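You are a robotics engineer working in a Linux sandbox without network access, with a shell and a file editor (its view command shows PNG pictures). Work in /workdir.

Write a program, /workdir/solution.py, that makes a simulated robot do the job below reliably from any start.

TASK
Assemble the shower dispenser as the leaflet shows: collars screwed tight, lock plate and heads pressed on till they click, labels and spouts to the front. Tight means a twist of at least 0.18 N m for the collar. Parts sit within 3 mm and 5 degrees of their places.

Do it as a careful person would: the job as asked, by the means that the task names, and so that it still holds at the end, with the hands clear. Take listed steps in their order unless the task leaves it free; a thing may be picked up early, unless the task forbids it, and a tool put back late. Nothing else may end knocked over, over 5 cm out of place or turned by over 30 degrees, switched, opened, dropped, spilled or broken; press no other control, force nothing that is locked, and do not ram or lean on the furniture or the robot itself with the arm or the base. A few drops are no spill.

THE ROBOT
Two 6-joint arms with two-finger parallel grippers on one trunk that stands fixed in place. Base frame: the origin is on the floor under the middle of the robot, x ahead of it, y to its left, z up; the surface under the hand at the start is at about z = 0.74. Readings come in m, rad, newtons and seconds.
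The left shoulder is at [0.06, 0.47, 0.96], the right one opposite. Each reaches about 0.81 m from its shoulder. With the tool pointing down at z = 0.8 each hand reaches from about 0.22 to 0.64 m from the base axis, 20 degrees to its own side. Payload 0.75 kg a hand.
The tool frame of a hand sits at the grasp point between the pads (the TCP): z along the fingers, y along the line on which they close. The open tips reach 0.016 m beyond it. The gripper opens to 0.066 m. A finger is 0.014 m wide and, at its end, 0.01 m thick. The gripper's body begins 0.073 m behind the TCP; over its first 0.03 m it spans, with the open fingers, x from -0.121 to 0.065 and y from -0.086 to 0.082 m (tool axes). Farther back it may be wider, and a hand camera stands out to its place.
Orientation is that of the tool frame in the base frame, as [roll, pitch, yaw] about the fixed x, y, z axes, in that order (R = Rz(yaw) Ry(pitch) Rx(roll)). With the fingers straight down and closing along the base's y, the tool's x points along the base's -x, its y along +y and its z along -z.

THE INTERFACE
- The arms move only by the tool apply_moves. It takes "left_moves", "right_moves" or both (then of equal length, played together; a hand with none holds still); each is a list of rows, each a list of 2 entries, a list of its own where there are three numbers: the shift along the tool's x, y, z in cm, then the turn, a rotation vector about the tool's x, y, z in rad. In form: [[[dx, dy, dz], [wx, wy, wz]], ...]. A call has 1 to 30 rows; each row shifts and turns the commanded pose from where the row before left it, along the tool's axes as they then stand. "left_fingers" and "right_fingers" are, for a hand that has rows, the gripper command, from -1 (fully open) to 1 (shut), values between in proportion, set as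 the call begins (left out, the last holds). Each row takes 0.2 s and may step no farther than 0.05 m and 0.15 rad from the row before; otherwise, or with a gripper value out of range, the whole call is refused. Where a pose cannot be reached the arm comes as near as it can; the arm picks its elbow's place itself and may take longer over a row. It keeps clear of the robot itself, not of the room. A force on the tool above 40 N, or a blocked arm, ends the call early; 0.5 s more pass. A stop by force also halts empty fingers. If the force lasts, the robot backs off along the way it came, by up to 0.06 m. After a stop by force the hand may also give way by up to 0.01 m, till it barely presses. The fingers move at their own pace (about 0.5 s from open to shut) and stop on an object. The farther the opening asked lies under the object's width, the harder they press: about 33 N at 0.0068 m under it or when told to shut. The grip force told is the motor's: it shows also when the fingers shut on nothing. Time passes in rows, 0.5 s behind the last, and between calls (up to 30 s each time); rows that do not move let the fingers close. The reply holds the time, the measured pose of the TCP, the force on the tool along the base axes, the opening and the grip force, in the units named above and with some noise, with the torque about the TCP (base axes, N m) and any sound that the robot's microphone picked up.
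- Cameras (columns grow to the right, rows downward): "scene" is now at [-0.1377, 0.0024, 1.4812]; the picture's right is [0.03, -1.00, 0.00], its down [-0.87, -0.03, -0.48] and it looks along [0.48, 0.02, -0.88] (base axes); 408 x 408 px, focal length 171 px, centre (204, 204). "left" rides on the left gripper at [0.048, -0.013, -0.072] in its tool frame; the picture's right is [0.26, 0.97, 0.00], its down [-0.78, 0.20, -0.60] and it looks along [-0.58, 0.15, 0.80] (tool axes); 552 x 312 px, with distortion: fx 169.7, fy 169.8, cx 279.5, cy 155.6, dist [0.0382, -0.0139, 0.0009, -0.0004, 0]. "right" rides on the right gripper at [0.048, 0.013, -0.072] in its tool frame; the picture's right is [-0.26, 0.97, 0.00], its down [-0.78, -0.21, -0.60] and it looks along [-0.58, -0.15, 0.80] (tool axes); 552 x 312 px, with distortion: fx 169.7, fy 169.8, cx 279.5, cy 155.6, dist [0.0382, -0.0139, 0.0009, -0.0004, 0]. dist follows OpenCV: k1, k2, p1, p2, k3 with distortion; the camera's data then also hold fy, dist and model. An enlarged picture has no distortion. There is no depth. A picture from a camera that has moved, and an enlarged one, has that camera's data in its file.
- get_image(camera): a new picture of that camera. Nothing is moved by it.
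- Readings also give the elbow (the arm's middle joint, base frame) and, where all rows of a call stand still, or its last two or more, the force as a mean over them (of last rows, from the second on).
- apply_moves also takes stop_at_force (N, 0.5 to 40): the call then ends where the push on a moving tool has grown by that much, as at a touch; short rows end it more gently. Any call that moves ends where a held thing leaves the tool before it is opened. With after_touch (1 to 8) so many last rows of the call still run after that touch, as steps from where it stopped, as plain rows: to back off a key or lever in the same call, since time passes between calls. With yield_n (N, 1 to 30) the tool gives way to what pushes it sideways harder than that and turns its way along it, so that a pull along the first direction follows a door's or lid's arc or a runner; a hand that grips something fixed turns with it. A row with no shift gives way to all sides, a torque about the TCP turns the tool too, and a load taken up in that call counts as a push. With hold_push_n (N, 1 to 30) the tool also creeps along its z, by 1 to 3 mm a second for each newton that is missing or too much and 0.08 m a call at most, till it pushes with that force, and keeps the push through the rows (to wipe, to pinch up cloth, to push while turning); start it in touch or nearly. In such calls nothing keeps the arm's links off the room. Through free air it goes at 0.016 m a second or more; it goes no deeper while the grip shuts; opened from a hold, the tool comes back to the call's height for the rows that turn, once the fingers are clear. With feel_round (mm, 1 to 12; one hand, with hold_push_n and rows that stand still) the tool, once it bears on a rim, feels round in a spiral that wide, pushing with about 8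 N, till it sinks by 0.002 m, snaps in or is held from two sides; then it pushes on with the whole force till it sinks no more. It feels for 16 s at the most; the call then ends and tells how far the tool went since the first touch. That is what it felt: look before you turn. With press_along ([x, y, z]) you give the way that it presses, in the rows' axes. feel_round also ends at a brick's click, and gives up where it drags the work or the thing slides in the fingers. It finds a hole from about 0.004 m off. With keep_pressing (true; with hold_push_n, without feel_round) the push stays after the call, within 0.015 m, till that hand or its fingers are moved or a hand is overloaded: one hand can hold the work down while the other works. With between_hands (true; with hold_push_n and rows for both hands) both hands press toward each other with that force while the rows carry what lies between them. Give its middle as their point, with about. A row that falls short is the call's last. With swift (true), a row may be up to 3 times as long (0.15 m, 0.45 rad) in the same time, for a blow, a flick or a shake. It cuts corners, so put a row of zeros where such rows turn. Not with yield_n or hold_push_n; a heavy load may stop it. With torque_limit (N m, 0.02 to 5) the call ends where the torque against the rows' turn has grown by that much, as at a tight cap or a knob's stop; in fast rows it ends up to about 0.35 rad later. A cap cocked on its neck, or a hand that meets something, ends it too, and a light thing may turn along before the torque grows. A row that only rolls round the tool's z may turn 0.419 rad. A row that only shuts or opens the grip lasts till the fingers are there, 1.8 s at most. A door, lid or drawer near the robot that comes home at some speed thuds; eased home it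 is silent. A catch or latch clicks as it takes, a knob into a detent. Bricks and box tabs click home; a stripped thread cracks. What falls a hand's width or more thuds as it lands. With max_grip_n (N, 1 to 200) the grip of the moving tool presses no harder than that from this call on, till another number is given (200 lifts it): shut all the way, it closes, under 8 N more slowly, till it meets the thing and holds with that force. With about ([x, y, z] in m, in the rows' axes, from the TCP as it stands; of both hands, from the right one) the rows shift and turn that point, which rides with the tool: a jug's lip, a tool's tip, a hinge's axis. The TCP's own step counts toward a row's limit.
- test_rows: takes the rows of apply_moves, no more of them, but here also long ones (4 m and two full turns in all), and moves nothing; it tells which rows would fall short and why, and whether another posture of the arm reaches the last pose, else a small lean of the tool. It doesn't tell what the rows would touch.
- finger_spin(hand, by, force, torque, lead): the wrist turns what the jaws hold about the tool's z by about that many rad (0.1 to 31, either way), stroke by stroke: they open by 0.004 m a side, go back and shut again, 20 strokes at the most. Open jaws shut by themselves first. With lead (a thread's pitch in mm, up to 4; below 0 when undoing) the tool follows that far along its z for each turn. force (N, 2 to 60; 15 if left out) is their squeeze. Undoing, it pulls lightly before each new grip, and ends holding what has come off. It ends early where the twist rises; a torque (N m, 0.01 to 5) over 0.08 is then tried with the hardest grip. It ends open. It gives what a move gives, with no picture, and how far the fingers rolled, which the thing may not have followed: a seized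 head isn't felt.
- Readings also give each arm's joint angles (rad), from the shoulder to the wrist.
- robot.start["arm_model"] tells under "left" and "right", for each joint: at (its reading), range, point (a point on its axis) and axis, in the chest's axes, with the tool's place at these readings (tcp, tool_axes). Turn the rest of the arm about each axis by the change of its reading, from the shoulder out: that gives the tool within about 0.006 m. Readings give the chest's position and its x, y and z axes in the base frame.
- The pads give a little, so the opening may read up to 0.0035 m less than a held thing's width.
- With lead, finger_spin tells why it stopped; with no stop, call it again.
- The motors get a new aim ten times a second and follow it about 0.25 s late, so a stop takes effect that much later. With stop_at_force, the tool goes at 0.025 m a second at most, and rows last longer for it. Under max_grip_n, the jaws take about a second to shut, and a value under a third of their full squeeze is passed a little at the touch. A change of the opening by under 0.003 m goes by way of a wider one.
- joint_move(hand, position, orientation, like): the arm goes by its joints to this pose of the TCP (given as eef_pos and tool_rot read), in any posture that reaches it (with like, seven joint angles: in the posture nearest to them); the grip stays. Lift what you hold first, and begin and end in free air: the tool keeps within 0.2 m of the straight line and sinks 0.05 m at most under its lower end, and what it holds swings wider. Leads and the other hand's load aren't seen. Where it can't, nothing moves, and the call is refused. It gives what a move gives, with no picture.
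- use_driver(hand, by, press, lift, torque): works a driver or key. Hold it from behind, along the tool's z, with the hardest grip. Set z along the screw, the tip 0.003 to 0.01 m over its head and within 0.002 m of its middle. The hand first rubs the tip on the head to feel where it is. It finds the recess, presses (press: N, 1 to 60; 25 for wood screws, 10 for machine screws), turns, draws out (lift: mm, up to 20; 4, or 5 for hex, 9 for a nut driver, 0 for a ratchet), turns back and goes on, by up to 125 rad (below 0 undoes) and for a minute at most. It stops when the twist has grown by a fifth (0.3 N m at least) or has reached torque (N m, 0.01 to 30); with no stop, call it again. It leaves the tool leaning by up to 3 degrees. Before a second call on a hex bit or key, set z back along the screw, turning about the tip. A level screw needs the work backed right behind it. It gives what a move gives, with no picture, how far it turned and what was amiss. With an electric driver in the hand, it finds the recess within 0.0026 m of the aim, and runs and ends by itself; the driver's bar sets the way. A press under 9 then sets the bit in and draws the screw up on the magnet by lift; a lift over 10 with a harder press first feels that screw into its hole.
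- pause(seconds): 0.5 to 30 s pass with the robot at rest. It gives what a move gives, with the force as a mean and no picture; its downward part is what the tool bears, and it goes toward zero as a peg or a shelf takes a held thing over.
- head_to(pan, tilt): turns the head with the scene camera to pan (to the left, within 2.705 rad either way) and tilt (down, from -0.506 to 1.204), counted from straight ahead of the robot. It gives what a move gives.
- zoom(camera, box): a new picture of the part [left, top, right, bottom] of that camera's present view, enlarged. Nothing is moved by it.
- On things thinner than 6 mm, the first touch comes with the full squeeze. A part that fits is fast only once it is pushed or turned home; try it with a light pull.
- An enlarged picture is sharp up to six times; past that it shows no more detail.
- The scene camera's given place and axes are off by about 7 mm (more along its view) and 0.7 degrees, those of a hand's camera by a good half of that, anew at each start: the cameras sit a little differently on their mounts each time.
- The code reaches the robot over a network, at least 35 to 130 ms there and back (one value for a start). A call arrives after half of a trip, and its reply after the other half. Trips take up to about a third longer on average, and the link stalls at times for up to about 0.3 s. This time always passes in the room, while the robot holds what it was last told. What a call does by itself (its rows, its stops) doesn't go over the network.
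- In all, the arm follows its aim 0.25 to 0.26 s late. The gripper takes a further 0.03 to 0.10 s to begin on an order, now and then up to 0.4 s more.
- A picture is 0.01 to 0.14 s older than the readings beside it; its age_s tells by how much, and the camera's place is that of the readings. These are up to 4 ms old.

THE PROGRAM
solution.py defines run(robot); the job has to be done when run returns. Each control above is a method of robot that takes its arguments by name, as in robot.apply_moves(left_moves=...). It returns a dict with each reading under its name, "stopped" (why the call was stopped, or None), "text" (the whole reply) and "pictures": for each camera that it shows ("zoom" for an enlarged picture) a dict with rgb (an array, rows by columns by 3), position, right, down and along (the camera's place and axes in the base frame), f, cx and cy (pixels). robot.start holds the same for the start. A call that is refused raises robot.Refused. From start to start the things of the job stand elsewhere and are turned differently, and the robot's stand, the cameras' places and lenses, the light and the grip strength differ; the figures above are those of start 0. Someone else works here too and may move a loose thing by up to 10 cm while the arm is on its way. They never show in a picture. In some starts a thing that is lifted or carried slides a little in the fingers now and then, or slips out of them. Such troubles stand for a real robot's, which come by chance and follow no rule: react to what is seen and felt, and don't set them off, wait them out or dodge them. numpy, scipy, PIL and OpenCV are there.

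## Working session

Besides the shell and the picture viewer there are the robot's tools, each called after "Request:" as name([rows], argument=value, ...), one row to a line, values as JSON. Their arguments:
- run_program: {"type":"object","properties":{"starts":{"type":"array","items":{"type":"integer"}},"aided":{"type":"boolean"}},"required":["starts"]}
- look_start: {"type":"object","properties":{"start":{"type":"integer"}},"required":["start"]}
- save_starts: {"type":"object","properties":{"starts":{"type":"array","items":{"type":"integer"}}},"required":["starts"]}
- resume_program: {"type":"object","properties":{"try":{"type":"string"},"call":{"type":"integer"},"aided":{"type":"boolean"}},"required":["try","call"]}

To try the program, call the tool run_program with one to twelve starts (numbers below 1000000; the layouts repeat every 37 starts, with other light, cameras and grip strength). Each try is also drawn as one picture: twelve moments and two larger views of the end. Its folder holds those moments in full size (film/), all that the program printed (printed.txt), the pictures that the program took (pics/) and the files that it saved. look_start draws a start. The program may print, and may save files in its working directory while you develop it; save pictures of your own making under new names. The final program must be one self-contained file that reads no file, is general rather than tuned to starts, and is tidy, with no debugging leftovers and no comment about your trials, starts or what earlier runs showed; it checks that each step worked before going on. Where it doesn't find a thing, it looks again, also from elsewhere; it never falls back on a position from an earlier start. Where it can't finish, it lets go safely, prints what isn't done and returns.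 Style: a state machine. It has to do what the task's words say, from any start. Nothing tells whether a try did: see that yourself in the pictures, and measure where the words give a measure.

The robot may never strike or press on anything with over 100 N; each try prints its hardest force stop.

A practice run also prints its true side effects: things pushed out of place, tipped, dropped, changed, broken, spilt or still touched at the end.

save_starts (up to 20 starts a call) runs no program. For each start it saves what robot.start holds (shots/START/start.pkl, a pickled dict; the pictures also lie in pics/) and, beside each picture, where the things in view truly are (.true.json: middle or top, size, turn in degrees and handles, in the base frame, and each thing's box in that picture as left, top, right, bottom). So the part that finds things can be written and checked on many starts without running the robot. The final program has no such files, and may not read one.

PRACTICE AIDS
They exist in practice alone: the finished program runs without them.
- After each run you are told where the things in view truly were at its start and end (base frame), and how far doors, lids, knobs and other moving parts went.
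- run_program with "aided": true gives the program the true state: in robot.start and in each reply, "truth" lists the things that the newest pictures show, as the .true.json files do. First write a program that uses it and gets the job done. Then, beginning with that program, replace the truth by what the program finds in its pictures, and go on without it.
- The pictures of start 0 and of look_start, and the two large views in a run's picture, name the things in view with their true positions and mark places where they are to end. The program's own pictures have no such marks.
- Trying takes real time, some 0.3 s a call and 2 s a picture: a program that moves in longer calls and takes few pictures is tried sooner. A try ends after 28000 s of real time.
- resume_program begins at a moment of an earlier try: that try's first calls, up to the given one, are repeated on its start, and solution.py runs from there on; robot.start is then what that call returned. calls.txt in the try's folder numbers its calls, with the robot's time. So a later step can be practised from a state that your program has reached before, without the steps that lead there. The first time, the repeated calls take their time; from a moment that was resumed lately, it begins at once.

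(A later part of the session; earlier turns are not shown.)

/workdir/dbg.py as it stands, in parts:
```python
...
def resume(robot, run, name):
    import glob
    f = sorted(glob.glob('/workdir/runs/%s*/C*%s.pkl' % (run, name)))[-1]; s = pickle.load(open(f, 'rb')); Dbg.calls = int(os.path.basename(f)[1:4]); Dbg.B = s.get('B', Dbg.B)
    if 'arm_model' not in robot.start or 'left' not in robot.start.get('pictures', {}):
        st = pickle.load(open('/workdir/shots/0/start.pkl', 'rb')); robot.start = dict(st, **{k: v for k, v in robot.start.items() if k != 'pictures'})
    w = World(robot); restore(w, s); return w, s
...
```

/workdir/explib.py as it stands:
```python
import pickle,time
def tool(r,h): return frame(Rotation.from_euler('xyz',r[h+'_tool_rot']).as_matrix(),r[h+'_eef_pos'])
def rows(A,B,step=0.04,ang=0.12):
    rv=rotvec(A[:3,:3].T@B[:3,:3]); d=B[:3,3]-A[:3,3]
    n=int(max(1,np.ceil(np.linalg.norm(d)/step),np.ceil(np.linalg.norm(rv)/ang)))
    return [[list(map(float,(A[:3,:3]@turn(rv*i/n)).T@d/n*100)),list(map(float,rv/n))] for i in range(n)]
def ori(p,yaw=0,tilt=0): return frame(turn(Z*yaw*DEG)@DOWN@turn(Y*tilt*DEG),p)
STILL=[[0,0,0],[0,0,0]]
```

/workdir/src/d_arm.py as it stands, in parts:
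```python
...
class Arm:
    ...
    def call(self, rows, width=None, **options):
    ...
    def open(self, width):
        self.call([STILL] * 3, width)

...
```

```bash
cd /workdir; cat ov.py dev.py shp.py | head -150; head -5 runs/026_start13/calls.txt | cut -c1-300
```

```text
# ov.py run:n:pic ... -> overlays with current models (refit)
exec(open('dev.py').read())
import re
src=open('dbg.py').read()
exec(src[src.index('def frames'):src.index('_view = View')])
ST=pickle.load(open('shots/1/start.pkl','rb'))
def scene(run,n):
    d=load(run,n); w=World(Replay(ST,d['pics'])); restore(w,d['after'],False)
    arm=w.arms[d['side']=='right']; views=[View(p,arm.camera) for p in d['pics']]
    return d,w,arm,views
if __name__=='__main__':
    ims=[]
    for a in sys.argv[1:]:
        run,n,k=a.split(':'); d,w,arm,views=scene(run,int(n)); v=views[int(k)]
        bl=[b for b in w.bodies()+arm.fingers if b is not w.leaflet]
        ims+= [draw(v,[],scale=1.7),draw(v,bl,bl,scale=1.7,apart=5)]
    grid(ims,2)
import glob,pickle,time,sys,os
for f in sorted(glob.glob('/workdir/src/[a-y]_*.py')): exec(compile(open(f).read(),f,'exec'))
np.set_printoptions(precision=2,suppress=True,linewidth=180)
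U=np.repeat([1e3,1/DEG],3)
def draw(view,bodies,blockers=None,scale=2,gamma=0.7,apart=3,im=None,color=(255,0,0)):
    if im is None: im=cv2.resize((255*(view.rgb/255.)**gamma).astype(np.uint8),None,fx=scale,fy=scale,interpolation=cv2.INTER_CUBIC)
    if not bodies: return im
    t=Trace(view,bodies,bodies if blockers is None else blockers,apart)
    if t.count:
        t.project()
        for u,v in (t.uv+0.5)*scale-0.5: cv2.circle(im,(int(round(u*16)),int(round(v*16))),14,color,-1,cv2.LINE_AA,4)
    return im
def grid(ims,cols,name='v/a.png'):
    from PIL import Image
    h=max(i.shape[0] for i in ims);w=max(i.shape[1] for i in ims)
    M=np.zeros((h*(-(-len(ims)//cols)),w*cols,3),np.uint8)
    for k,i in enumerate(ims): M[k//cols*h:k//cols*h+i.shape[0],k%cols*w:k%cols*w+i.shape[1]]=i
    Image.fromarray(M).save(name)
SURVEY=[f'runs/012_start{s}' for s in(37,38,39,40)]+[f'runs/013_start{s}' for s in(43,45,46,48,52,54,55,58,61,64,65,70)]
def schur(views,bodies,blockers,priors,variants,reach=.4,scale_b=.15):
    """variants: list of dict old_shape->new_shape (1e-3 step). returns A,b on params"""
    n=6*len(priors); m=len(variants); A=np.zeros((n+m,n+m)); b=np.zeros(n+m)
    if n:
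        A[:n,:n]=block_diag(*[np.linalg.inv(c) for _,c in priors.values()])
        b[:n]=A[:n,:n]@np.concatenate([offset(body.local,p) for body,(p,_) in priors.items()])
    for tr in trace_all(views,bodies,blockers):
        tr.project(); scale=length(tr.pull)*MM; window=np.clip(reach*(scale+1.5),1.3,9)
        off,clear=tr.view.find_edges(tr.uv,tr.normal,window); w=clear/(1+(2*off/window)**2)**2
        w/=.4**2+np.bincount(tr.edge,w)[tr.edge]*(.2**2+(scale_b*scale)**2)
        cols=[]
        for var in variants:
            old=[x.shape for x in bodies]
            if not any(s in var for s in old): cols.append(np.zeros(tr.count)); continue
            for x in bodies: x.shape=var.get(x.shape,x.shape)
            cols.append(np.sum((tr.points()[0]-tr.P)*tr.pull,1)/1e-2)
            for x,s in zip(bodies,old): x.shape=s
        J=np.hstack([tr.jacobian(x) for x in priors]+[np.array(cols).T]); A+=J.T@(J*w[:,None]); b+=J.T@(w*off)
    if not n: return A,b
    K=np.linalg.solve(A[:n,:n],A[:n,n:]).T
    return A[n:,n:]-K@A[:n,n:],b[n:]-K@b[:n]
class Replay:
    """serves saved pictures; zooms are cut from the best saved picture"""
    def __init__(self,start,pics): self.start=start; self.pics=pics
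    def get_image(self,camera): return {'pictures':{camera:self.pics[0]}}
    def zoom(self,camera,box):
        w=View(self.pics[0],Body()); W,H=w.size.astype(int); k=W/(box[2]-box[0])
        p=dict(self.pics[0]); p.pop('dist',None); p.pop('fy',None); p['f']=w.f[0]*k; p['cx']=(p['cx']-box[0])*k; p['cy']=(p['cy']-box[1])*k
        z=View(p,Body()); v,u=np.mgrid[:H,:W]; rays=z.rays(np.c_[u.ravel(),v.ravel()]); out=np.zeros((H*W,3),np.uint8)
        for q in sorted(self.pics,key=lambda q:q['f']):
            s=View(q,Body()); uv=s.pixels(rays); ok=s.holds(uv,0); out[ok]=sample(s.rgb,uv)[ok]
        p['rgb']=out.reshape(H,W,3); return {'pictures':{'zoom':p}}
NAME={'green':'shampoo bottle','blue':'conditioner bottle','orange':'body wash bottle'}
TRUE={'pump':'pump','collar':'collar','head':'pump head','plate':'lock plate','leaflet':'leaflet'}
def against(th,truth,B):
    c=[t for t in truth if t['name']==(NAME[th.colour] if th.kind is BOTTLE else TRUE[th.kind.name])]
    if not c: return None
    tr=min(c,key=lambda t:length(th.centre+B-t['centre']))
    return (th.centre+B-tr['centre'])*1e3,round(lean(th.pose)/DEG),tr['tilt'],round(wrap(heading(th.pose)-(tr['yaw']+90)*DEG,th.kind.period or 1e-3)/DEG),tr
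def load(run,n):
    d=pickle.load(open(glob.glob(f'/workdir/runs/{run}*')[0]+f'/L{n:03d}.pkl','rb')); return d
exec(open('ov.py').read().split("if __name__")[0])
P0=dict(bw=25,bs=92.4,br=4.5,bn=11.9,bt=105.7,bb=8.05,bz=0.,
 pf=11.55,pt=2.2,ps=6,pst=19.3,pr=3.7,pb=7.3,pl=30,pu=2.5,
 cr=16,cw=12.3,ch=6.7,pc=29.5,pq=2.6,
 kx=35,ky=120,kz=6.8,wx=28.9,wy=94,wz=31.5,ix=25.7,iy=25.6,kr=5.9,kt=101,kp=2.85,kq=1.3,
 lx=23,ly=119,lh=17,lp=3.1, hr=12.3,hz=9.7,hb=7.6,hw=4,h0=13.1,h1=20)
def mk(p,which):
    globals().update({'_'+k:v for k,v in p.items()})
    if which=='b':
        s=Shape(2.0); s.box((-_bw,-_bw,_bz),(_bw,_bw,_bs),radius=_br); s.drum(0,0,_bn,_bs,_bt,edges='tv'); s.ring(0,0,106,_bb,out=-1)
    if which=='p':
        s=Shape(1.0); s.drum(0,0,_pf,0,_pt,edges='tb'); s.drum(0,0,_ps,_pt,_pst,edges='tv'); s.drum(0,0,_pr,_pst,_pc,edges='tv'); s.drum(0,0,_pr,_pc,32,edges='t',top=_pq); s.drum(0,0,_pb,-_pl,0,edges='bv'); s.drum(0,0,_pu,-88,-_pl,edges='bv')
    if which=='c':
        s=Shape(1.0); s.drum(0,0,_cr,0,16); s.ring(0,0,_cw,_cr); s.ring(0,0,16,_ch,out=-1)
    if which in 'kwi':
        s=Shape(2.0); s.box((-_kx,-_ky,0),(_kx,_ky,_kz),edges='t'); s.box((-_wx,-_wy,_kz),(_wx,_wy,_wz),edges='tv')
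        for y in POCKETS.values(): s.loop([(-_ix,y-_iy,_wz),(_ix,y-_iy,_wz),(_ix,y+_iy,_wz),(-_ix,y+_iy,_wz)])
        for y in (-POST_Y,POST_Y):
            s.drum(0,y,_kr,_kz,_kt,edges='tv'); s.drum(0,y,_kp,_kt,108,edges='v'); s.drum(0,y,_kp,108,112,top=_kq,edges='tv')
    if which=='l':
        s=Shape(1.5); s.box((-_lx,-_ly,0),(_lx,_ly,5))
        for y,r in [(y,_lh) for y in POCKETS.values()]+[(-POST_Y,_lp),(POST_Y,_lp)]: s.ring(0,y,5,r,out=-1)
    if which=='h':
        s=Shape(1.0); s.drum(0,0,_hr,_hz,21,radius=1.4); s.drum(0,0,_hb,0,_hz,edges='bv'); s.box((-40,-_hw,_h0),(-10,_hw,_h1),radius=.8)
    return s
grp=lambda k:'k' if k[0] in 'kwi' else k[0]
KIND={'bottle':'b','pump':'p','collar':'c','plate':'l','head':'h'}
looks=[]
for run in sys.argv[1].split(','):
    fs=sorted(glob.glob(f'runs/{run}*/L*.pkl')); looks+=[(run,int(f[-7:-4])) for f in fs]
looks=looks[::int(sys.argv[2])]
p=dict(P0)
if os.path.exists('SH.pkl'): p.update(pickle.load(open('SH.pkl','rb')))
for it in range(int(sys.argv[3])):
    base={g:mk(p,g) for g in 'bpcklh'}; names=list(p); variants=[]; sg={}
    for k in names:
        for e in (.01,-.01):
            v=mk(dict(p,**{k:p[k]+e}),grp(k)); sg[k]=np.sign(e)
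            if len(v.table)==len(base[grp(k)].table): break
        variants.append({base[grp(k)]:v})
    A=np.eye(len(p))/1.0**2; b=np.array([P0[k]-p[k] for k in names])*1.0
    for run,n in looks:
        d,w,arm,views=scene(run,n)
        if d['B'] is None: continue
        w.bracket.shape=base['k']; priors={arm.tool:(arm.tool.local,spread(3,3,3,1,1,1))}; bodies=[w.board,w.bracket]
        priors[w.bracket]=w.bracket.local,spread(2,2,.01,.01,.01,1)
        for t in w.things:
            t.shape=base[KIND[t.kind.name]]; t.attach(None); r=against(t,d['truth'],d['B'])
            if t.found and r is not None and length(r[0])<4:
                bodies.append(t); T=frame(p=-r[0]*MM)@t.local; s=.4 if r[2]==0 else 1.5
                if r[2]==0: c=t.kind.centre(T); T=frame(p=c)@spin(Z,heading(T))@shift(*-t.kind.middle)
                priors[t]=T,spread(.6,.6,.3,s,s,2)
        bl=[w.board,w.bracket]+[t for t in w.things if t.found]+arm.fingers
        fit(views,bodies,bl,priors,(1,.7,.5,.4))
        a_,b_=schur(views,bodies,bl,priors,variants); g=np.array([sg[k] for k in names]); A+=a_*np.outer(g,g); b+=b_*g
    st=np.linalg.solve(A,b); sd=np.sqrt(np.diag(np.linalg.inv(A)))
    for k,x in zip(names,st): p[k]=round(p[k]+1.7*x,3)+1e-4
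    print(it,' '.join('%s %.2f(%+.2f,%.2f)'%(k,p[k],p[k]-P0[k],s) for k,s in zip(names,sd)),flush=True)
    pickle.dump(p,open('SH.pkl','wb'))
1 3.1 s apply_moves
2 7.1 s apply_moves
3 8.3 s head_to
4 8.3 s get_image
5 8.4 s zoom
```

```bash
cd /workdir; ls runs/026_start2/pics | wc -l; ls runs/026_start2/pics | sed -n '600,612p'; sed -n '828,842p' runs/026_start2/calls.txt; for s in 2 4 6 13; do echo $s $(grep -c "get_image\|zoom" runs/026_start$s/calls.txt); done; du -sh runs; df -h /workdir | tail -1
```

```text
898
490_right.png
491_zoom.json
491_zoom.png
493_right.json
493_right.png
494_zoom.json
494_zoom.png
500_right.json
500_right.png
501_zoom.json
501_zoom.png
505_right.json
505_right.png
828 1588.5 s apply_moves
829 1595.8 s apply_moves
830 1600.2 s apply_moves
831 1600.2 s get_image
832 1600.4 s zoom
833 1602.9 s apply_moves
834 1603.8 s apply_moves
835 1603.9 s get_image
836 1604.0 s zoom
837 1605.8 s apply_moves
838 1607.4 s apply_moves
839 1607.5 s get_image
840 1607.6 s zoom
841 1610.0 s apply_moves
842 1610.8 s apply_moves
2 446
4 488
6 339
13 391
1.4G	runs
/dev/vda        252G  2.9G   79G   4% /
```

```bash
cd /workdir; ls runs/026_start2/pics | grep png | sort -n | awk -F_ '$1>=815 && $1<=900' | tr '\n' ' '; python - <<'E'
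from PIL import Image
import numpy as np,glob,os
fs=sorted(glob.glob('runs/026_start2/pics/*.png'),key=lambda f:int(os.path.basename(f).split('_')[0]))
print(len(fs),fs[-1])
E
```

```text
815_left.png 816_zoom.png 827_left.png 828_zoom.png 837_left.png 838_zoom.png 849_left.png 850_zoom.png 853_left.png 854_zoom.png 856_left.png 857_zoom.png 860_left.png 861_zoom.png 866_left.png 867_zoom.png 875_right.png 876_zoom.png 880_right.png 881_zoom.png 888_right.png 889_zoom.png 892_right.png 893_zoom.png 896_right.png 897_zoom.png 900_right.png 449 runs/026_start2/pics/1405_zoom.png
```

```bash
cd /workdir; cat > pc.py <<'E'
# pc.py run call... -> montage of the pictures taken at these calls
import glob,os,sys,cv2,numpy as np
from PIL import Image
def picmap(run):
    d=glob.glob('/workdir/runs/%s'%run)[0]
    fs=sorted(glob.glob(d+'/pics/*.png'),key=lambda f:int(os.path.basename(f).split('_')[0]))[3:]
    cs=[int(l.split()[0]) for l in open(d+'/calls.txt') if 'get_image' in l or 'zoom' in l]
    return dict(zip(cs,fs))
if __name__=='__main__':
    m=picmap(sys.argv[1]); ims=[]
    for c in sys.argv[2:]:
        c=min(m,key=lambda k:abs(k-int(c))); a=np.array(Image.open(m[c]).convert('RGB'))
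        a=cv2.resize((255*(a/255.)**.6).astype(np.uint8),None,fx=1.5,fy=1.5,interpolation=cv2.INTER_CUBIC); cv2.putText(a,str(c),(5,20),0,.7,(255,255,0),2); ims.append(a)
    h=max(i.shape[0] for i in ims);w=max(i.shape[1] for i in ims);M=np.zeros((h*(-(-len(ims)//2)),w*2,3),np.uint8)
    for k,i in enumerate(ims): M[k//2*h:k//2*h+i.shape[0],k%2*w:k%2*w+i.shape[1]]=i
    Image.fromarray(M).save('v/a.png')
E
python pc.py 026_start2 824 831 832 836 840 863
```

```text
(no output)
```

View /workdir/v/a.png

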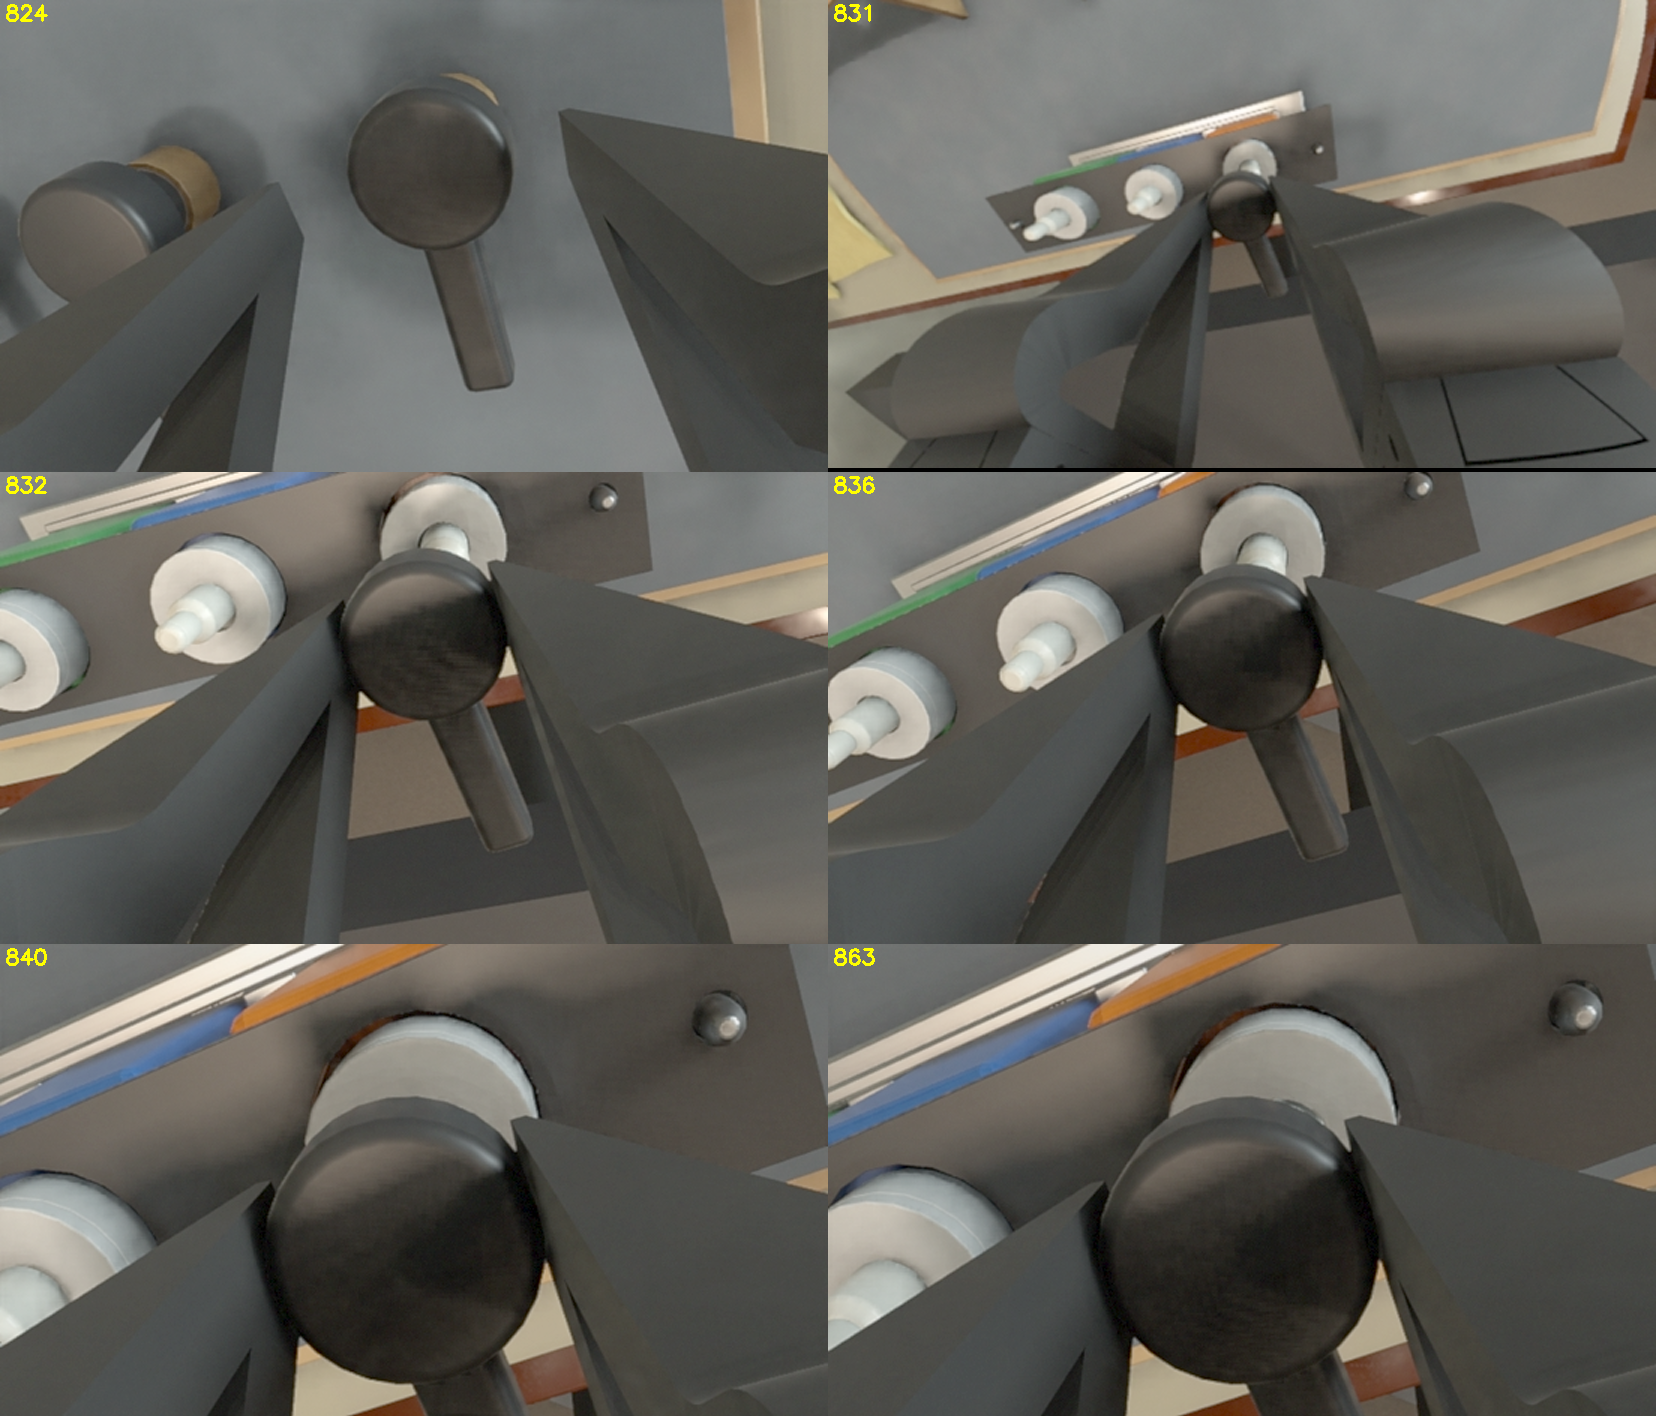

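```bash
cd /workdir; grep -n "heard\|STATE\|TROUBLE\|MISFIT\|stopped" runs/026_start4/log.txt | awk -F'[][ ]' '$2>740' | sed 's/  */ /g; s/\[ /[/g; s/apply_moves //' | cut -c1-200 | head -70
```

```text
830:[763 1323s] TROUBLE Trouble('the left camera does not show the board and the bracket where they were')
831:[763 1323s] STATE recover plate
834:[764 1325s] STATE survey plate
842:[776 1342s] STATE carry plate
868:[807 1386s] STATE put_in plate
882:[816 1397s] STATE check plate
884:[818 1397s] MISFIT lock plate False [0.5 1.2 0.8]
885:[818 1397s] STATE fasten 
894:[827 1410s] l 2 F [5.8 -9.5 13.1] M -0.03 w 51.7 g 0 heard: snap
899:[831 1413s] MISFIT lock plate True [0.9 0.3 0.6]
900:[831 1413s] STATE take 
920:[847 1463s] STATE carry head
965:[895 1509s] STATE put_in head
1083:[996 1594s] TROUBLE Trouble('the head does not go into its place')
1084:[996 1594s] STATE recover head
1087:[997 1595s] STATE survey head
1093:[1007 1616s] STATE carry head
1141:[1056 1676s] STATE put_in head
1269:[1174 1771s] TROUBLE Trouble('the head does not go into its place')
1270:[1174 1771s] STATE recover head
1273:[1175 1772s] STATE survey head
1279:[1185 1793s] STATE carry head
1285:[1193 1814s] STATE set_down head
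1299:[1200 1824s] STATE check head
1300:[1202 1824s] STATE take 
1320:[1217 1846s] STATE carry head
1366:[1264 1892s] STATE put_in head
1495:[1380 1986s] TROUBLE Trouble('the head does not go into its place')
1496:[1380 1986s] STATE recover head
1499:[1381 1988s] STATE survey head
1506:[1391 2009s] STATE carry head
1528:[1413 2047s] STATE put_in head
1580:[1454 2082s] r 3 {'right_fingers': -0.24242424242424243} F [-1.6 -4.9 -3.3] M 0.07 w 41.0 g 0 heard: thud
1583:[1455 2084s] STATE check head
1586:[1459 2084s] TROUBLE Trouble('the head has not stayed in its place')
1587:[1459 2084s] STATE recover head
1588:[1459 2084s] STATE survey head
1596:[1470 2111s] STATE take 
1602:[1475 2138s] STATE take 
1620:[1489 2168s] STATE carry head
1632:[1504 2183s] STATE put_in head
1644:[1512 2191s] r 2 F [-4.3 -6.6 7. ] M 0.01 w 23.1 g 32 heard: snap
1650:[1515 2195s] STATE check head
1651:[1517 2195s] TROUBLE Trouble('the head has not stayed in its place')
1652:[1517 2195s] STATE recover head
1653:[1517 2195s] STATE survey head
1660:[1527 2216s] STATE take 
1674:[1539 2256s] l 5 F [1.2 -2.8 -8.1] M 0.00 w 23.2 g 32 heard: pop
1676:[1539 2256s] STATE carry head
1695:[1558 2273s] l 1 F [0. 0.5 -0.9] M -0.01 w 23.3 g 32 stopped in row 1 (left hand): the force on the tool passed its limit at 40 N (the readings are from after the stop); the commanded pose is now
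1705:[1567 2280s] l 1 F [-0.5 3.5 0.4] M -0.01 w 23.3 g 33 stopped in row 1 (left hand): the force on the tool passed its limit at 40 N (the readings are from after the stop); the commanded pose is no
1712:[1575 2287s] l 1 F [-0.9 1.8 -0.5] M 0.02 w 23.4 g 32 stopped in row 1 (left hand): the force on the tool passed its limit at 40 N (the readings are from after the stop); the commanded pose is no
1724:[1585 2295s] STATE put_in head
1733:[1593 2302s] l 1 F [-0.3 2.7 0.3] M -0.01 w 23.3 g 32 stopped in row 1 (left hand): the force on the tool passed its limit at 40 N (the readings are from after the stop); the commanded pose is no
1741:[1601 2308s] l 1 F [-3.2 4.6 -1.4] M -0.01 w 23.3 g 32 stopped in row 1 (left hand): the force on the tool passed its limit at 40 N (the readings are from after the stop); the commanded pose is n
1752:[1611 2317s] l 1 F [-4. 6.1 -1.9] M 0.00 w 23.3 g 32 stopped in row 1 (left hand): the force on the tool passed its limit at 40 N (the readings are from after the stop); the commanded pose is now
1760:[1618 2323s] l 1 F [-3.3 7.6 -2.2] M -0.02 w 23.3 g 32 stopped in row 1 (left hand): the force on the tool passed its limit at 40 N (the readings are from after the stop); the commanded pose is n
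1762:[1618 2323s] TROUBLE Trouble('the head cannot be brought over its place')
1763:[1618 2323s] STATE give_up head
1768:[1621 2334s] l 10 F [-8.7 10. -2.3] M 0.02 w 23.4 g 32 stopped in row 8 (left hand): the force on the tool passed its limit at 42 N (the readings are from after the stop); the commanded pose is n
```

```bash
cd /workdir; f(){ awk -v a=$2 -v b=$3 '{ if (match($0,/^\[[0-9]+/)) n=substr($0,2,RLENGTH-1)+0; if (n>=a && n<=b) print }' runs/026_start$1/log.txt | sed 's/  */ /g; s/\[ /[/g; s/apply_moves //' | cut -c1-${4:-150}; }; f 4 1500 1527; python pc.py 026_start4 1507 1516 1517 1453
```

```text
[1502 2183s] r 1 F [2.6 8.8 -3.9] M -0.06 w 23.1 g 32 
[1502 2183s] settle True [0.1 -1.8 -0. -0. -0. -0. ] -> [0.3 -0.1 0.9 0.3 -0.5 -0.1]
[1504 2183s] STATE put_in head
[1505 2185s] r 3 F [9.6 20.8 1.7] M -0.01 w 23.1 g 32 
[1505 2185s] glide True [0.2 -0.5 -8. 0.4 -0.6 -0.1] -> [0.3 -0.7 -2. -0.5 0.2 -0. ]
[1506 2186s] r 1 F [1.2 4.2 8.6] M -0.01 w 23.1 g 31 
[1506 2186s] glide True [0.3 -0.7 -6. -0.5 0.2 -0. ] -> [0.8 -1.5 -3. -0.7 0.3 -0.1]
[1507 2187s] r 1 F [-6.4 -14.4 3.9] M 0.01 w 23.1 g 32 
[1507 2187s] glide True [0.8 -1.5 -6. -0.7 0.3 -0.1] -> [0.1 -2.6 -5.9 -0.7 0.3 -0.1]
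[1508 2188s] r 1 F [3.7 9.2 10.6] M 0.00 w 23.1 g 32 
[1508 2188s] glide True [0.1 -2.6 -7. -0.7 0.3 -0.1] -> [0.6 -2.5 -3. -0.7 0.3 -0.1]
[1509 2188s] r 1 F [1.9 5. 7.3] M -0.02 w 23.1 g 33 
[1509 2188s] glide True [0.6 -2.5 -3. -0.7 0.3 -0.1] -> [0.6 -2.2 -2.7 -0.7 0.3 -0.2]
[1511 2188s] RELOCATED pump [0.6 0.5 0. -0.6 0.4 -0. ]
[1512 2191s] r 2 F [-4.3 -6.6 7. ] M 0.01 w 23.1 g 32 heard: snap
[1512 2191s] press [-0.4 -1.7 -1.7 -0.6 0.1 0.1] F [-4.3 -6.6 7. ] clicks 1
[1513 2192s] r 1 F [6.1 13.1 3. ] M 0.00 w 23.1 g 32 
[1514 2193s] r 3 {'right_fingers': -0.24242424242424243} F [2.7 7.1 0.9] M 0.00 w 41.1 g 0 
[1515 2195s] r 7 F [2.1 3.6 -5.6] M 0.00 w 41.1 g 0 
[1515 2195s] glide True [-1.4 -0.3 45. 0. 0. 0. ] -> [-0.6 1.1 0.7 0.3 -0. -0. ]
[1515 2195s] STATE check head
[1517 2195s] TROUBLE Trouble('the head has not stayed in its place')
[1517 2195s] STATE recover head
[1517 2195s] STATE survey head
[1518 2204s] r 30 F [14.1 9.1 4.3] M -0.03 w 41.1 g 0 
[1519 2210s] r 30 F [9.6 -0.5 3.7] M 0.00 w 41.1 g 0 
[1520 2216s] r 28 F [5.3 -3.5 4.5] M 0.00 w 41.1 g 0 
[1527 2216s] SURVEY
[1527 2216s] True False head cr 0.64 c[46.7 -226.4 11.6] yaw 3.0 lean 31.4 TRUE c[49. -228. 8.] yaw 1.0 tilt 21 err [-2.3 1.6 3.6] 
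[1527 2216s] True False head cr 0.53 c[245.9 599.9 3. ] yaw 93.1 lean 47.3 TRUE c[-28. -61. 146.] yaw -11.0 tilt 4 err [273.9 660.9 -143. ] 
[1527 2216s] STATE take 
[1527 2216s] MOVE cost 0.00 left head head on the pump in the orange bottle from [-14.8 -63.2 157.9] z [0. 0. -1.] x [-1. 0.2 0. ] to [-14. -59.8 156.
```

View /workdir/v/a.png

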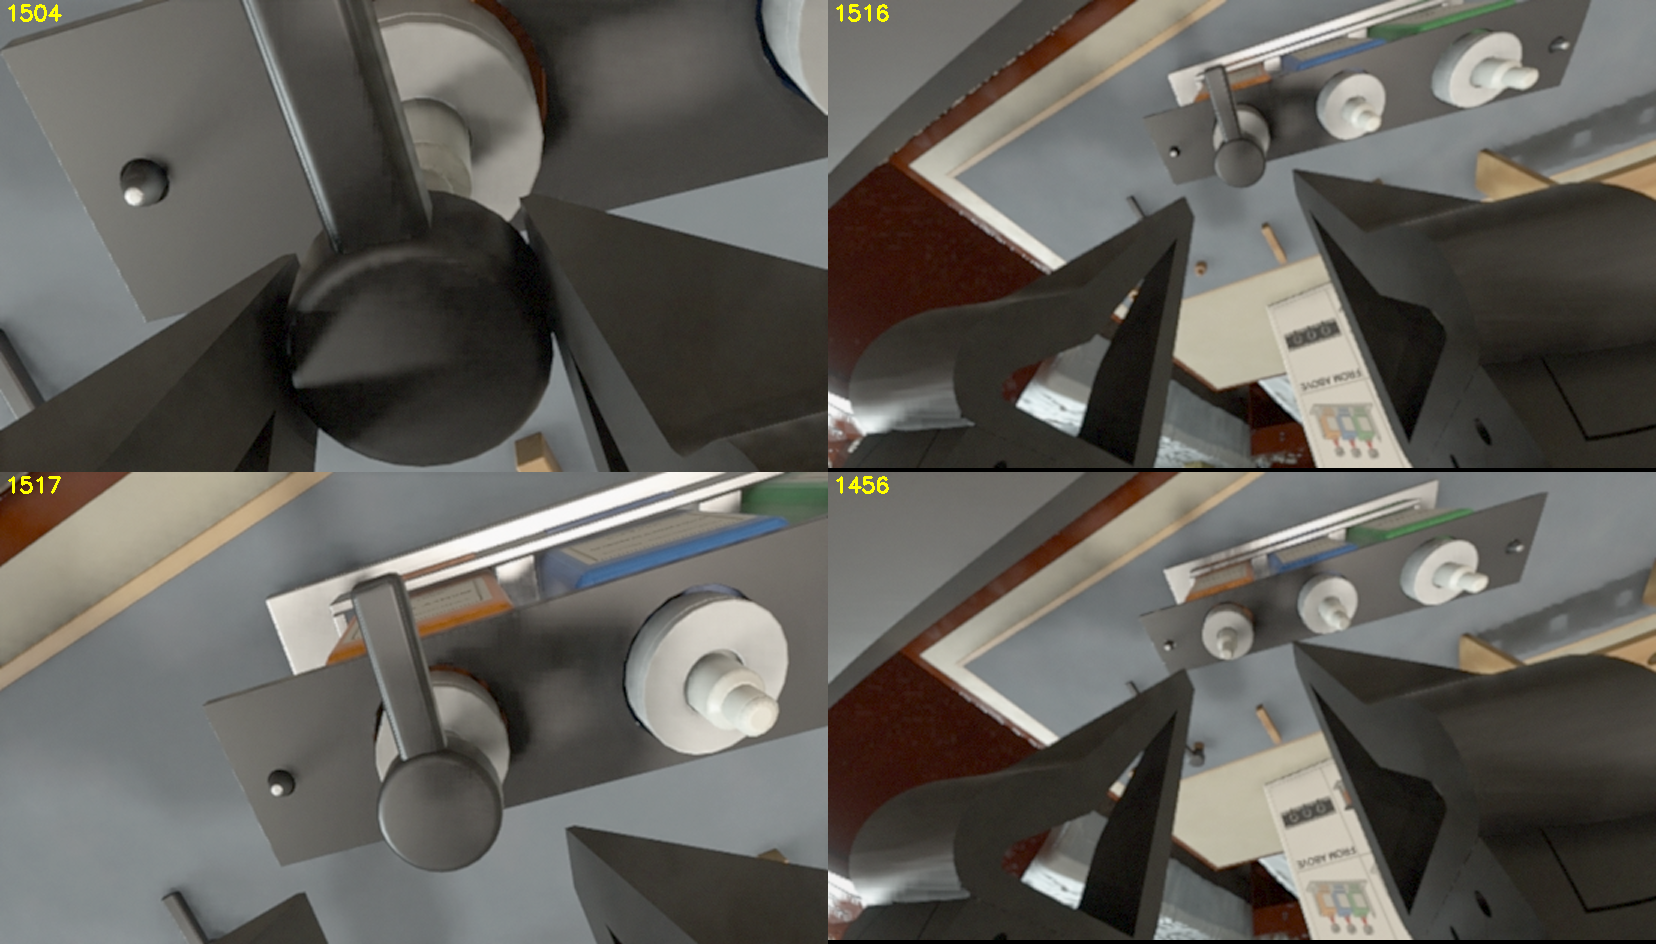

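```bash
cd /workdir; f(){ awk -v a=$2 -v b=$3 '{ if (match($0,/^\[[0-9]+/)) n=substr($0,2,RLENGTH-1)+0; if (n>=a && n<=b) print }' runs/026_start$1/log.txt | grep -v "apply_moves" | sed 's/  */ /g; s/\[ /[/g' | cut -c1-${4:-190}; }; f 6 0 420 | grep -v "settle\|glide\|STATE \(carry\|put_in\|check\|take\)"; echo; f 6 632 760 | grep -v "settle\|glide"
```

```text
[0 0s] STATE prepare 
[3 9s] head_to r 0 {'pan': 0, 'tilt': 0.9} F [6.1 -3.9 3.7] M -0.01 w 66.0 g 0 
[7 9s] STATE survey 
[14 9s] SURVEY
[14 9s] True True green bottle cr 0.86 c[107.8 211.7 52.1] yaw -37.3 lean 0.6 TRUE c[106. 211. 53.] yaw -128.0 tilt 0 err [1.8 0.7 -0.9] [-3. -4. 0. 0.]
[14 9s] True True blue bottle cr 0.86 c[86. -119. 52.3] yaw -8.6 lean 0.5 TRUE c[84. -119. 53.] yaw 171.0 tilt 0 err [2. -0. -0.7] [-4. 0. 0. 0.]
[14 9s] True False orange bottle cr 0.79 c[270.2 166.3 32.2] yaw 7.5 lean 79.7 TRUE c[273. 168. 27.] yaw -88.0 tilt 75 err [-2.8 -1.7 5.2] [0. 0. 0. 0.]
[14 9s] True False pump cr 0.66 c[171.3 300.4 66.1] yaw -0.0 lean 1.2 TRUE c[170. 300. 66.] yaw 0.0 tilt 0 err [1.3 0.4 0.1] 
[14 9s] True False pump cr 0.67 c[170.8 240.4 66.1] yaw -0.0 lean 0.7 TRUE c[170. 240. 66.] yaw 0.0 tilt 0 err [0.8 0.4 0.1] 
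[14 9s] True False collar cr 0.60 c[-108.7 3.3 7.4] yaw -179.5 lean 118.2 TRUE c[-17. -196. 8.] yaw -86.0 tilt 0 err [-91.7 199.3 -0.6] 
[14 9s] True False collar cr 0.61 c[-108.8 52. 7.6] yaw -179.7 lean 118.1 TRUE c[-17. -196. 8.] yaw -86.0 tilt 0 err [-91.8 248. -0.4] 
[14 9s] True False collar cr 0.60 c[-108.8 -41.2 7.5] yaw -179.4 lean 118.1 TRUE c[-17. -196. 8.] yaw -86.0 tilt 0 err [-91.8 154.8 -0.5] 
[14 9s] STATE inspect green bottle
[23 60s] TROUBLE Trouble('the left camera does not show the board and the bracket where they were')
[23 60s] STATE recover green bottle
[23 60s] STATE survey green bottle
[32 74s] SURVEY
[32 74s] True True green bottle cr 0.86 c[107.1 211.4 51.3] yaw -37.8 lean 0.3 TRUE c[106. 211. 53.] yaw -128.0 tilt 0 err [1.1 0.4 -1.7] [-6. -9. 0. 0.]
[32 74s] True True blue bottle cr 0.86 c[86.1 -119.1 52.3] yaw -8.4 lean 0.5 TRUE c[84. -119. 53.] yaw 171.0 tilt 0 err [2.1 -0.1 -0.7] [-8. 0. 0. -1.]
[32 74s] True False orange bottle cr 0.79 c[270.2 166.3 32.2] yaw 7.5 lean 79.7 TRUE c[273. 168. 27.] yaw -88.0 tilt 75 err [-2.8 -1.7 5.2] [0. 0. 0. 0.]
[32 74s] True False pump cr 0.66 c[171.3 300.4 66.1] yaw -0.0 lean 1.2 TRUE c[170. 300. 66.] yaw 0.0 tilt 0 err [1.3 0.4 0.1] 
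[32 74s] True False pump cr 0.67 c[170.8 240.4 66.1] yaw -0.0 lean 0.7 TRUE c[170. 240. 66.] yaw 0.0 tilt 0 err [0.8 0.4 0.1] 
[32 74s] True False collar cr 0.60 c[-108.7 3.3 7.4] yaw -179.5 lean 118.2 TRUE c[-17. -196. 8.] yaw -86.0 tilt 0 err [-91.7 199.3 -0.6] 
[32 74s] True False collar cr 0.61 c[-108.8 52. 7.6] yaw -179.7 lean 118.1 TRUE c[-17. -196. 8.] yaw -86.0 tilt 0 err [-91.8 248. -0.4] 
[32 74s] True False collar cr 0.60 c[-108.8 -41.2 7.5] yaw -179.4 lean 118.1 TRUE c[-17. -196. 8.] yaw -86.0 tilt 0 err [-91.8 154.8 -0.5] 
[32 74s] STATE inspect blue bottle
[41 106s] MOVE cost 3.09 left blue bottle blue bottle from [83.8 -118.4 69.9] z [0.5 -0.1 -0.9] x [0.9 -0.1 0.5] to [-0.2 -0.7 78. ] z [-0.5 0. -0.9] x [-0.9 0. 0.5] w 50.0
[86 189s] MISFIT blue bottle True [1.2 -0.1 0.4]
[86 189s] STATE inspect orange bottle
[90 200s] RELOCATED orange bottle [3.4 1.9 -6. 2.1 -1.9 -0.5]
[90 200s] STATE inspect green bottle
[93 207s] MOVE cost 1.40 left green bottle green bottle from [105.9 212.7 108.8] z [-0. -0. -1.] x [-0.8 0.6 -0. ] to [0.2 64.3 117. ] z [0. 0. -1.] x [-0. -1. 0.] w 23.8
[130 263s] MISFIT green bottle True [1.2 -1. 0.7]
[130 263s] STATE inspect orange bottle
[133 271s] STATE inspect orange bottle
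[137 282s] MOVE cost 9.69 left orange bottle STAGE from [291.2 168.7 54.8] z [0.4 0. -0.9] x [-0.9 -0. -0.4] to [-40. 243.5 45.6] z [0. 0.1 -1. ] x [0. -1. -0.1] w 50.0
[157 340s] STATE set_down orange bottle
[166 349s] MOVE cost 3.90 left orange bottle STAGE from [-39.3 236.1 24.3] z [-0. -0.6 -0.8] x [-0. 0.8 -0.6] to [-40. 220. 68.6] z [-0.3 -0.7 -0.6] x [-0.2 -0.6 0.8] w 50.0
[187 406s] STATE set_down orange bottle
[195 414s] MOVE cost 0.02 left orange bottle orange bottle from [-40.2 219.4 69.4] z [0. 0. -1.] x [-0.3 -0.9 -0. ] to [-0.3 -63.1 78. ] z [0. 0. -1.] x [-0. 1. 0.] w 50.0
[230 468s] MISFIT orange bottle True [0.7 -0.3 0.1]
[230 468s] MOVE cost 0.81 left pump pump in the orange bottle from [168.2 179.7 116.9] z [0.2 0. -1. ] x [-1. 0. -0.2] to [0.3 -63.8 134.6] z [-0. -0.2 -1. ] x [0. 1. -0.2] w 12.0
[271 530s] MISFIT pump in the orange bottle True [0.4 0.1 0.6]
[271 530s] MOVE cost 0.84 left pump pump in the blue bottle from [170.4 240.1 115.1] z [0. 0. -1.] x [-0.7 -0.7 -0. ] to [0.5 -0.4 134.8] z [0. 0. -1.] x [-0.3 -1. 0. ] w 12.0
[304 578s] RELOCATED pump [-0.3 0.6 -0.2 0.5 -0.1 -0. ]
[304 578s] MISFIT pump in the blue bottle True [1. 1.2 0.7]
[304 578s] MOVE cost 0.86 left pump pump in the green bottle from [170.3 299.9 115.1] z [0. 0. -1.] x [-0.9 -0.5 -0. ] to [0.9 64.1 134.9] z [0. 0. -1.] x [-0. -1. 0.] w 12.0
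[343 629s] MISFIT pump in the green bottle True [0.9 1.4 0.8]
[343 629s] STATE inspect collar
[346 645s] RELOCATED collar [-7.8 2.6 2.8 1.1 2.5 -4.2]
[348 645s] STATE inspect collar
[351 662s] RELOCATED collar [-7.1 -1. -2.7 1.4 5.2 -4.8]
[353 662s] MOVE cost 4.69 left collar collar on the green bottle from [-109.8 52.5 14.4] z [0.4 0.3 -0.9] x [-0.9 0. -0.4] to [1.8 73.1 116.4] z [-0.3 -1. -0.2] x [-0. -0.2 1. ] w 32.0
[358 678s] STATE survey collar
[368 701s] SURVEY
[368 701s] True False collar cr 0.63 c[-109.5 131.1 8. ] yaw 179.3 lean 118.3 TRUE c[-17. -196. 8.] yaw -86.0 tilt 0 err [-92.5 327.1 -0. ] 
[368 701s] True False collar cr 0.60 c[-109.4 82.1 7.7] yaw 70.8 lean 118.2 TRUE c[-17. -196. 8.] yaw -86.0 tilt 0 err [-92.4 278.1 -0.3] 
[368 701s] True False collar cr 0.60 c[-108.8 -41.2 7.5] yaw -179.4 lean 118.1 TRUE c[-17. -196. 8.] yaw -86.0 tilt 0 err [-91.8 154.8 -0.5] 
[368 701s] STATE inspect collar
[373 735s] RELOCATED collar [7.9 -2. 3.6 -0.4 6.1 2.5]
[375 735s] MOVE cost 4.00 left collar collar on the green bottle from [-101.8 -82.3 15.4] z [0.1 0.3 -0.9] x [-1. -0. -0.1] to [2.2 72.2 116.8] z [-0.2 -1. -0.2] x [0. 0.2 -1. ] w 32.0
[379 756s] RELOCATED collar [-2.4 -0.7 1. -0. -7.2 0.2]
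[381 756s] MOVE cost 6.92 right collar STAGE from [-112.8 -37.4 15.4] z [0.4 0.1 -0.9] x [-0.9 -0. -0.4] to [-59. -292.8 23.9] z [-0. -0. -1.] x [0.3 -0.9 0. ] w 32.0
[393 830s] RELOCATED collar [-5.5 -2.5 6.7 -0. -0.3 0.1]
[393 830s] STATE survey collar
[404 856s] SURVEY
[404 856s] True False collar cr 0.65 c[-108.5 125. 7.7] yaw 179.3 lean 118.0 
[404 856s] True False collar cr 0.66 c[-108.5 153.3 7.9] yaw 82.6 lean 62.1 
[404 856s] True False collar cr 0.63 c[-108.3 -100.4 7.8] yaw -30.3 lean 118.1 
[404 856s] STATE inspect collar
[408 887s] RELOCATED collar [-8.7 1.4 3.3 0.6 4.7 -2.7]
[410 887s] RELOCATED collar [-16.2 -2.5 -0.9 -0. 0.2 0.3]
[410 887s] MOVE cost 2.57 left collar collar on the orange bottle from [-102.5 156. 16.1] z [-0.4 -0.3 -0.8] x [-0.9 0.4 0.3] to [-3.8 -64.9 121. ] z [0.6 0.2 -0.8] x [-0.7 -0.2 -0.6] w 32.0
[413 905s] RELOCATED collar [2.6 4.9 1.6 -0.1 5.3 0. ]
[415 905s] MOVE cost 3.22 left collar collar on the green bottle from [-104.1 128. 21.6] z [0.3 0.1 -1. ] x [-1. 0. -0.3] to [1.2 72. 117.7] z [-0.2 -0.9 -0.3] x [-0.1 -0.3 0.9] w 32.0
[419 925s] RELOCATED collar [-4.7 -0.9 -1.9 0.1 -1.8 1.6]

[632 1461s] MISFIT collar on the orange bottle True [0.4 0.3 0.3]
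[632 1461s] STATE inspect collar
[634 1479s] STATE check collar
[636 1479s] RELOCATED collar [10.3 -3.8 4.2 0.4 1.7 -1.4]
[638 1479s] STATE survey collar
[648 1497s] SURVEY
[648 1497s] True False collar cr 0.63 c[-109.4 171. 7.8] yaw 178.7 lean 118.2 TRUE c[27. -79. 112.] yaw 47.0 tilt 0 err [-136.4 250. -104.2] 
[648 1497s] True False collar cr 0.64 c[-109.2 138.6 7.8] yaw 95.5 lean 118.2 TRUE c[27. -79. 112.] yaw 47.0 tilt 0 err [-136.2 217.6 -104.2] 
[648 1497s] STATE inspect collar
[650 1517s] STATE check collar
[654 1517s] STATE take 
[654 1517s] MOVE cost 3.14 left collar collar on the green bottle from [-84.1 110.1 23.5] z [-0.4 0.3 -0.9] x [0.9 0.2 -0.3] to [86.9 42.6 118.9] z [0. -0.9 -0.5] x [0. -0.5 0.9] w 32.0
[660 1534s] RELOCATED collar [-2.3 2. 6.7 0.1 3. 0.1]
[660 1534s] STATE survey collar
[670 1556s] SURVEY
[670 1556s] True False collar cr 0.69 c[-108.6 170.8 7.8] yaw -165.7 lean 118.0 TRUE c[27. -79. 112.] yaw 47.0 tilt 0 err [-135.6 249.8 -104.2] 
[670 1556s] True False collar cr 0.64 c[-109.2 138.6 7.8] yaw 95.5 lean 118.2 TRUE c[27. -79. 112.] yaw 47.0 tilt 0 err [-136.2 217.6 -104.2] 
[670 1556s] STATE inspect collar
[672 1578s] STATE check collar
[676 1578s] STATE take 
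[676 1578s] MOVE cost 3.51 left collar collar on the green bottle from [-86.7 122.5 26.3] z [0.4 0.2 -0.9] x [-0.9 0. -0.4] to [80.9 36.8 116.3] z [1. -0.2 -0.2] x [0.2 -0. 1. ] w 32.0
[682 1592s] STATE survey collar
[692 1614s] SURVEY
[692 1614s] True False collar cr 0.69 c[-108.6 170.8 7.8] yaw -165.7 lean 118.0 TRUE c[27. -79. 112.] yaw 47.0 tilt 0 err [-135.6 249.8 -104.2] 
[692 1614s] True False collar cr 0.66 c[-109. 117. 7.8] yaw 59.8 lean 118.1 TRUE c[27. -79. 112.] yaw 47.0 tilt 0 err [-136. 196. -104.2] 
[692 1614s] STATE inspect collar
[694 1634s] STATE check collar
[696 1634s] RELOCATED collar [6.5 1.1 2.3 -0.8 1.5 2.9]
[698 1634s] STATE inspect collar
[699 1648s] STATE check collar
[701 1648s] RELOCATED collar [7.7 -1.6 1. -0.9 -3.7 3.2]
[703 1648s] STATE take 
[703 1648s] MOVE cost 4.14 left collar collar on the green bottle from [-109.1 80.5 13.8] z [0.3 0.2 -0.9] x [-1. 0. -0.3] to [80.3 34.5 116.3] z [1. -0.2 -0.2] x [0.2 -0. 1. ] w 32.0
[709 1664s] STATE survey collar
[719 1686s] RELOCATED bracket [-1. 1.1 0. 0. 0. 0.8]
[719 1686s] SURVEY
[719 1686s] True False collar cr 0.66 c[-109. 118.8 7.9] yaw -165.2 lean 118.0 TRUE c[27. -79. 112.] yaw 47.0 tilt 0 err [-136. 197.8 -104.1] 
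[719 1686s] True False collar cr 0.61 c[-109.2 290. 7.9] yaw 62.0 lean 117.9 TRUE c[27. -79. 112.] yaw 47.0 tilt 0 err [-136.2 369. -104.1] 
[719 1686s] STATE inspect collar
[722 1713s] STATE check collar
[726 1713s] RELOCATED collar [2.8 0.5 6.6 -0. -2.2 -0. ]
[726 1713s] STATE take 
[726 1713s] MOVE cost 1.41 left collar collar on the blue bottle from [-78.4 143.5 30.9] z [0.4 0.2 -0.9] x [-0.9 0.3 -0.3] to [52.4 -22.8 121.9] z [0.5 0.2 -0.9] x [0.8 0.3 0.5] w 32.0
[732 1731s] STATE inspect collar
[734 1749s] STATE check collar
[738 1749s] STATE take 
[738 1749s] MOVE cost 2.27 left collar collar on the green bottle from [-106.8 259.1 14.2] z [-0.5 0.1 -0.8] x [-0.9 -0.1 0.5] to [84.7 43. 118.9] z [0. -0.9 -0.5] x [-0. 0.5 -0.9] w 32.0
[743 1762s] RELOCATED collar [0.8 0.6 10.3 0. 0. 0. ]
[743 1762s] STATE take 
[743 1762s] MOVE cost 3.08 left collar collar on the green bottle from [-102.3 242.7 32. ] z [0.3 0.2 -0.9] x [-1. 0.1 -0.3] to [77.7 37.6 117.6] z [0.9 -0.2 -0.3] x [0.3 -0.1 0.9] w 32.0
[750 1782s] STATE give_up collar
[753 1803s] END real 2734 cpu 493
```

```bash
cd /workdir; python pc.py 026_start6 9 10 345 346 378 379 22 23; cat t8.py
```

```text
from dev import *
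ims=[]; WS={}
for run in SURVEY:
    d=pickle.load(open(run+'/log.pkl','rb')); t0=time.time()
    st=dict(d['start'],pictures={h:[l['pic'] for l in d['log'] if l['cam']==h][0] for h in('left','right')})
    w=World(Replay(st,[l['pic'] for l in d['log'][:8]]))
    ok=w.find_board(); t1=time.time(); w.find_leaflet(); t2=time.time(); w.survey()
    print(run[-2:],ok,offset(shift(*-d['B']),w.shelf.local)*U,round(t1-t0,1),round(t2-t1,1),round(time.time()-t2,1),[(offset(shift(*(t['centre']-d['B'])*[1,1,0])@spin(Z,(t['yaw']+90)*DEG),w.leaflet.local)*U)[[0,1,5]] for t in d['truth'] if t['name']=='leaflet'][0])
    for th in w.things:
        r=against(th,d['truth'],d['B']) if th.found else None
        lab=''
        if th.kind is BOTTLE and r and not r[2]:
            k=round(wrap((r[4]['yaw']+90)*DEG-heading(th.pose))/np.pi*2)%4; lab=(th.faces,k)
            if th.faces[k]<0 or (np.delete(th.faces,k)>0).any(): print('LABEL',lab)
        if not r or length(r[0])>3 or th.credit<.55 or abs(r[1]-r[2])>4 or abs(r[3])>4: print('   ',th.name,round(th.credit,2),r and r[:4],lab)
    WS[run]=[(t.found,t.sure,t.local,t.credit,t.faces) for t in w.things],w.shelf.local,w.scene_camera.local,w.leaflet.local
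    ims.append(draw(View(d['log'][1]['pic'],w.scene_camera),w.bodies()[2:],w.bodies(),scale=1)[100:330])
grid(ims,4); pickle.dump(WS,open('WS.pkl','wb'))
```

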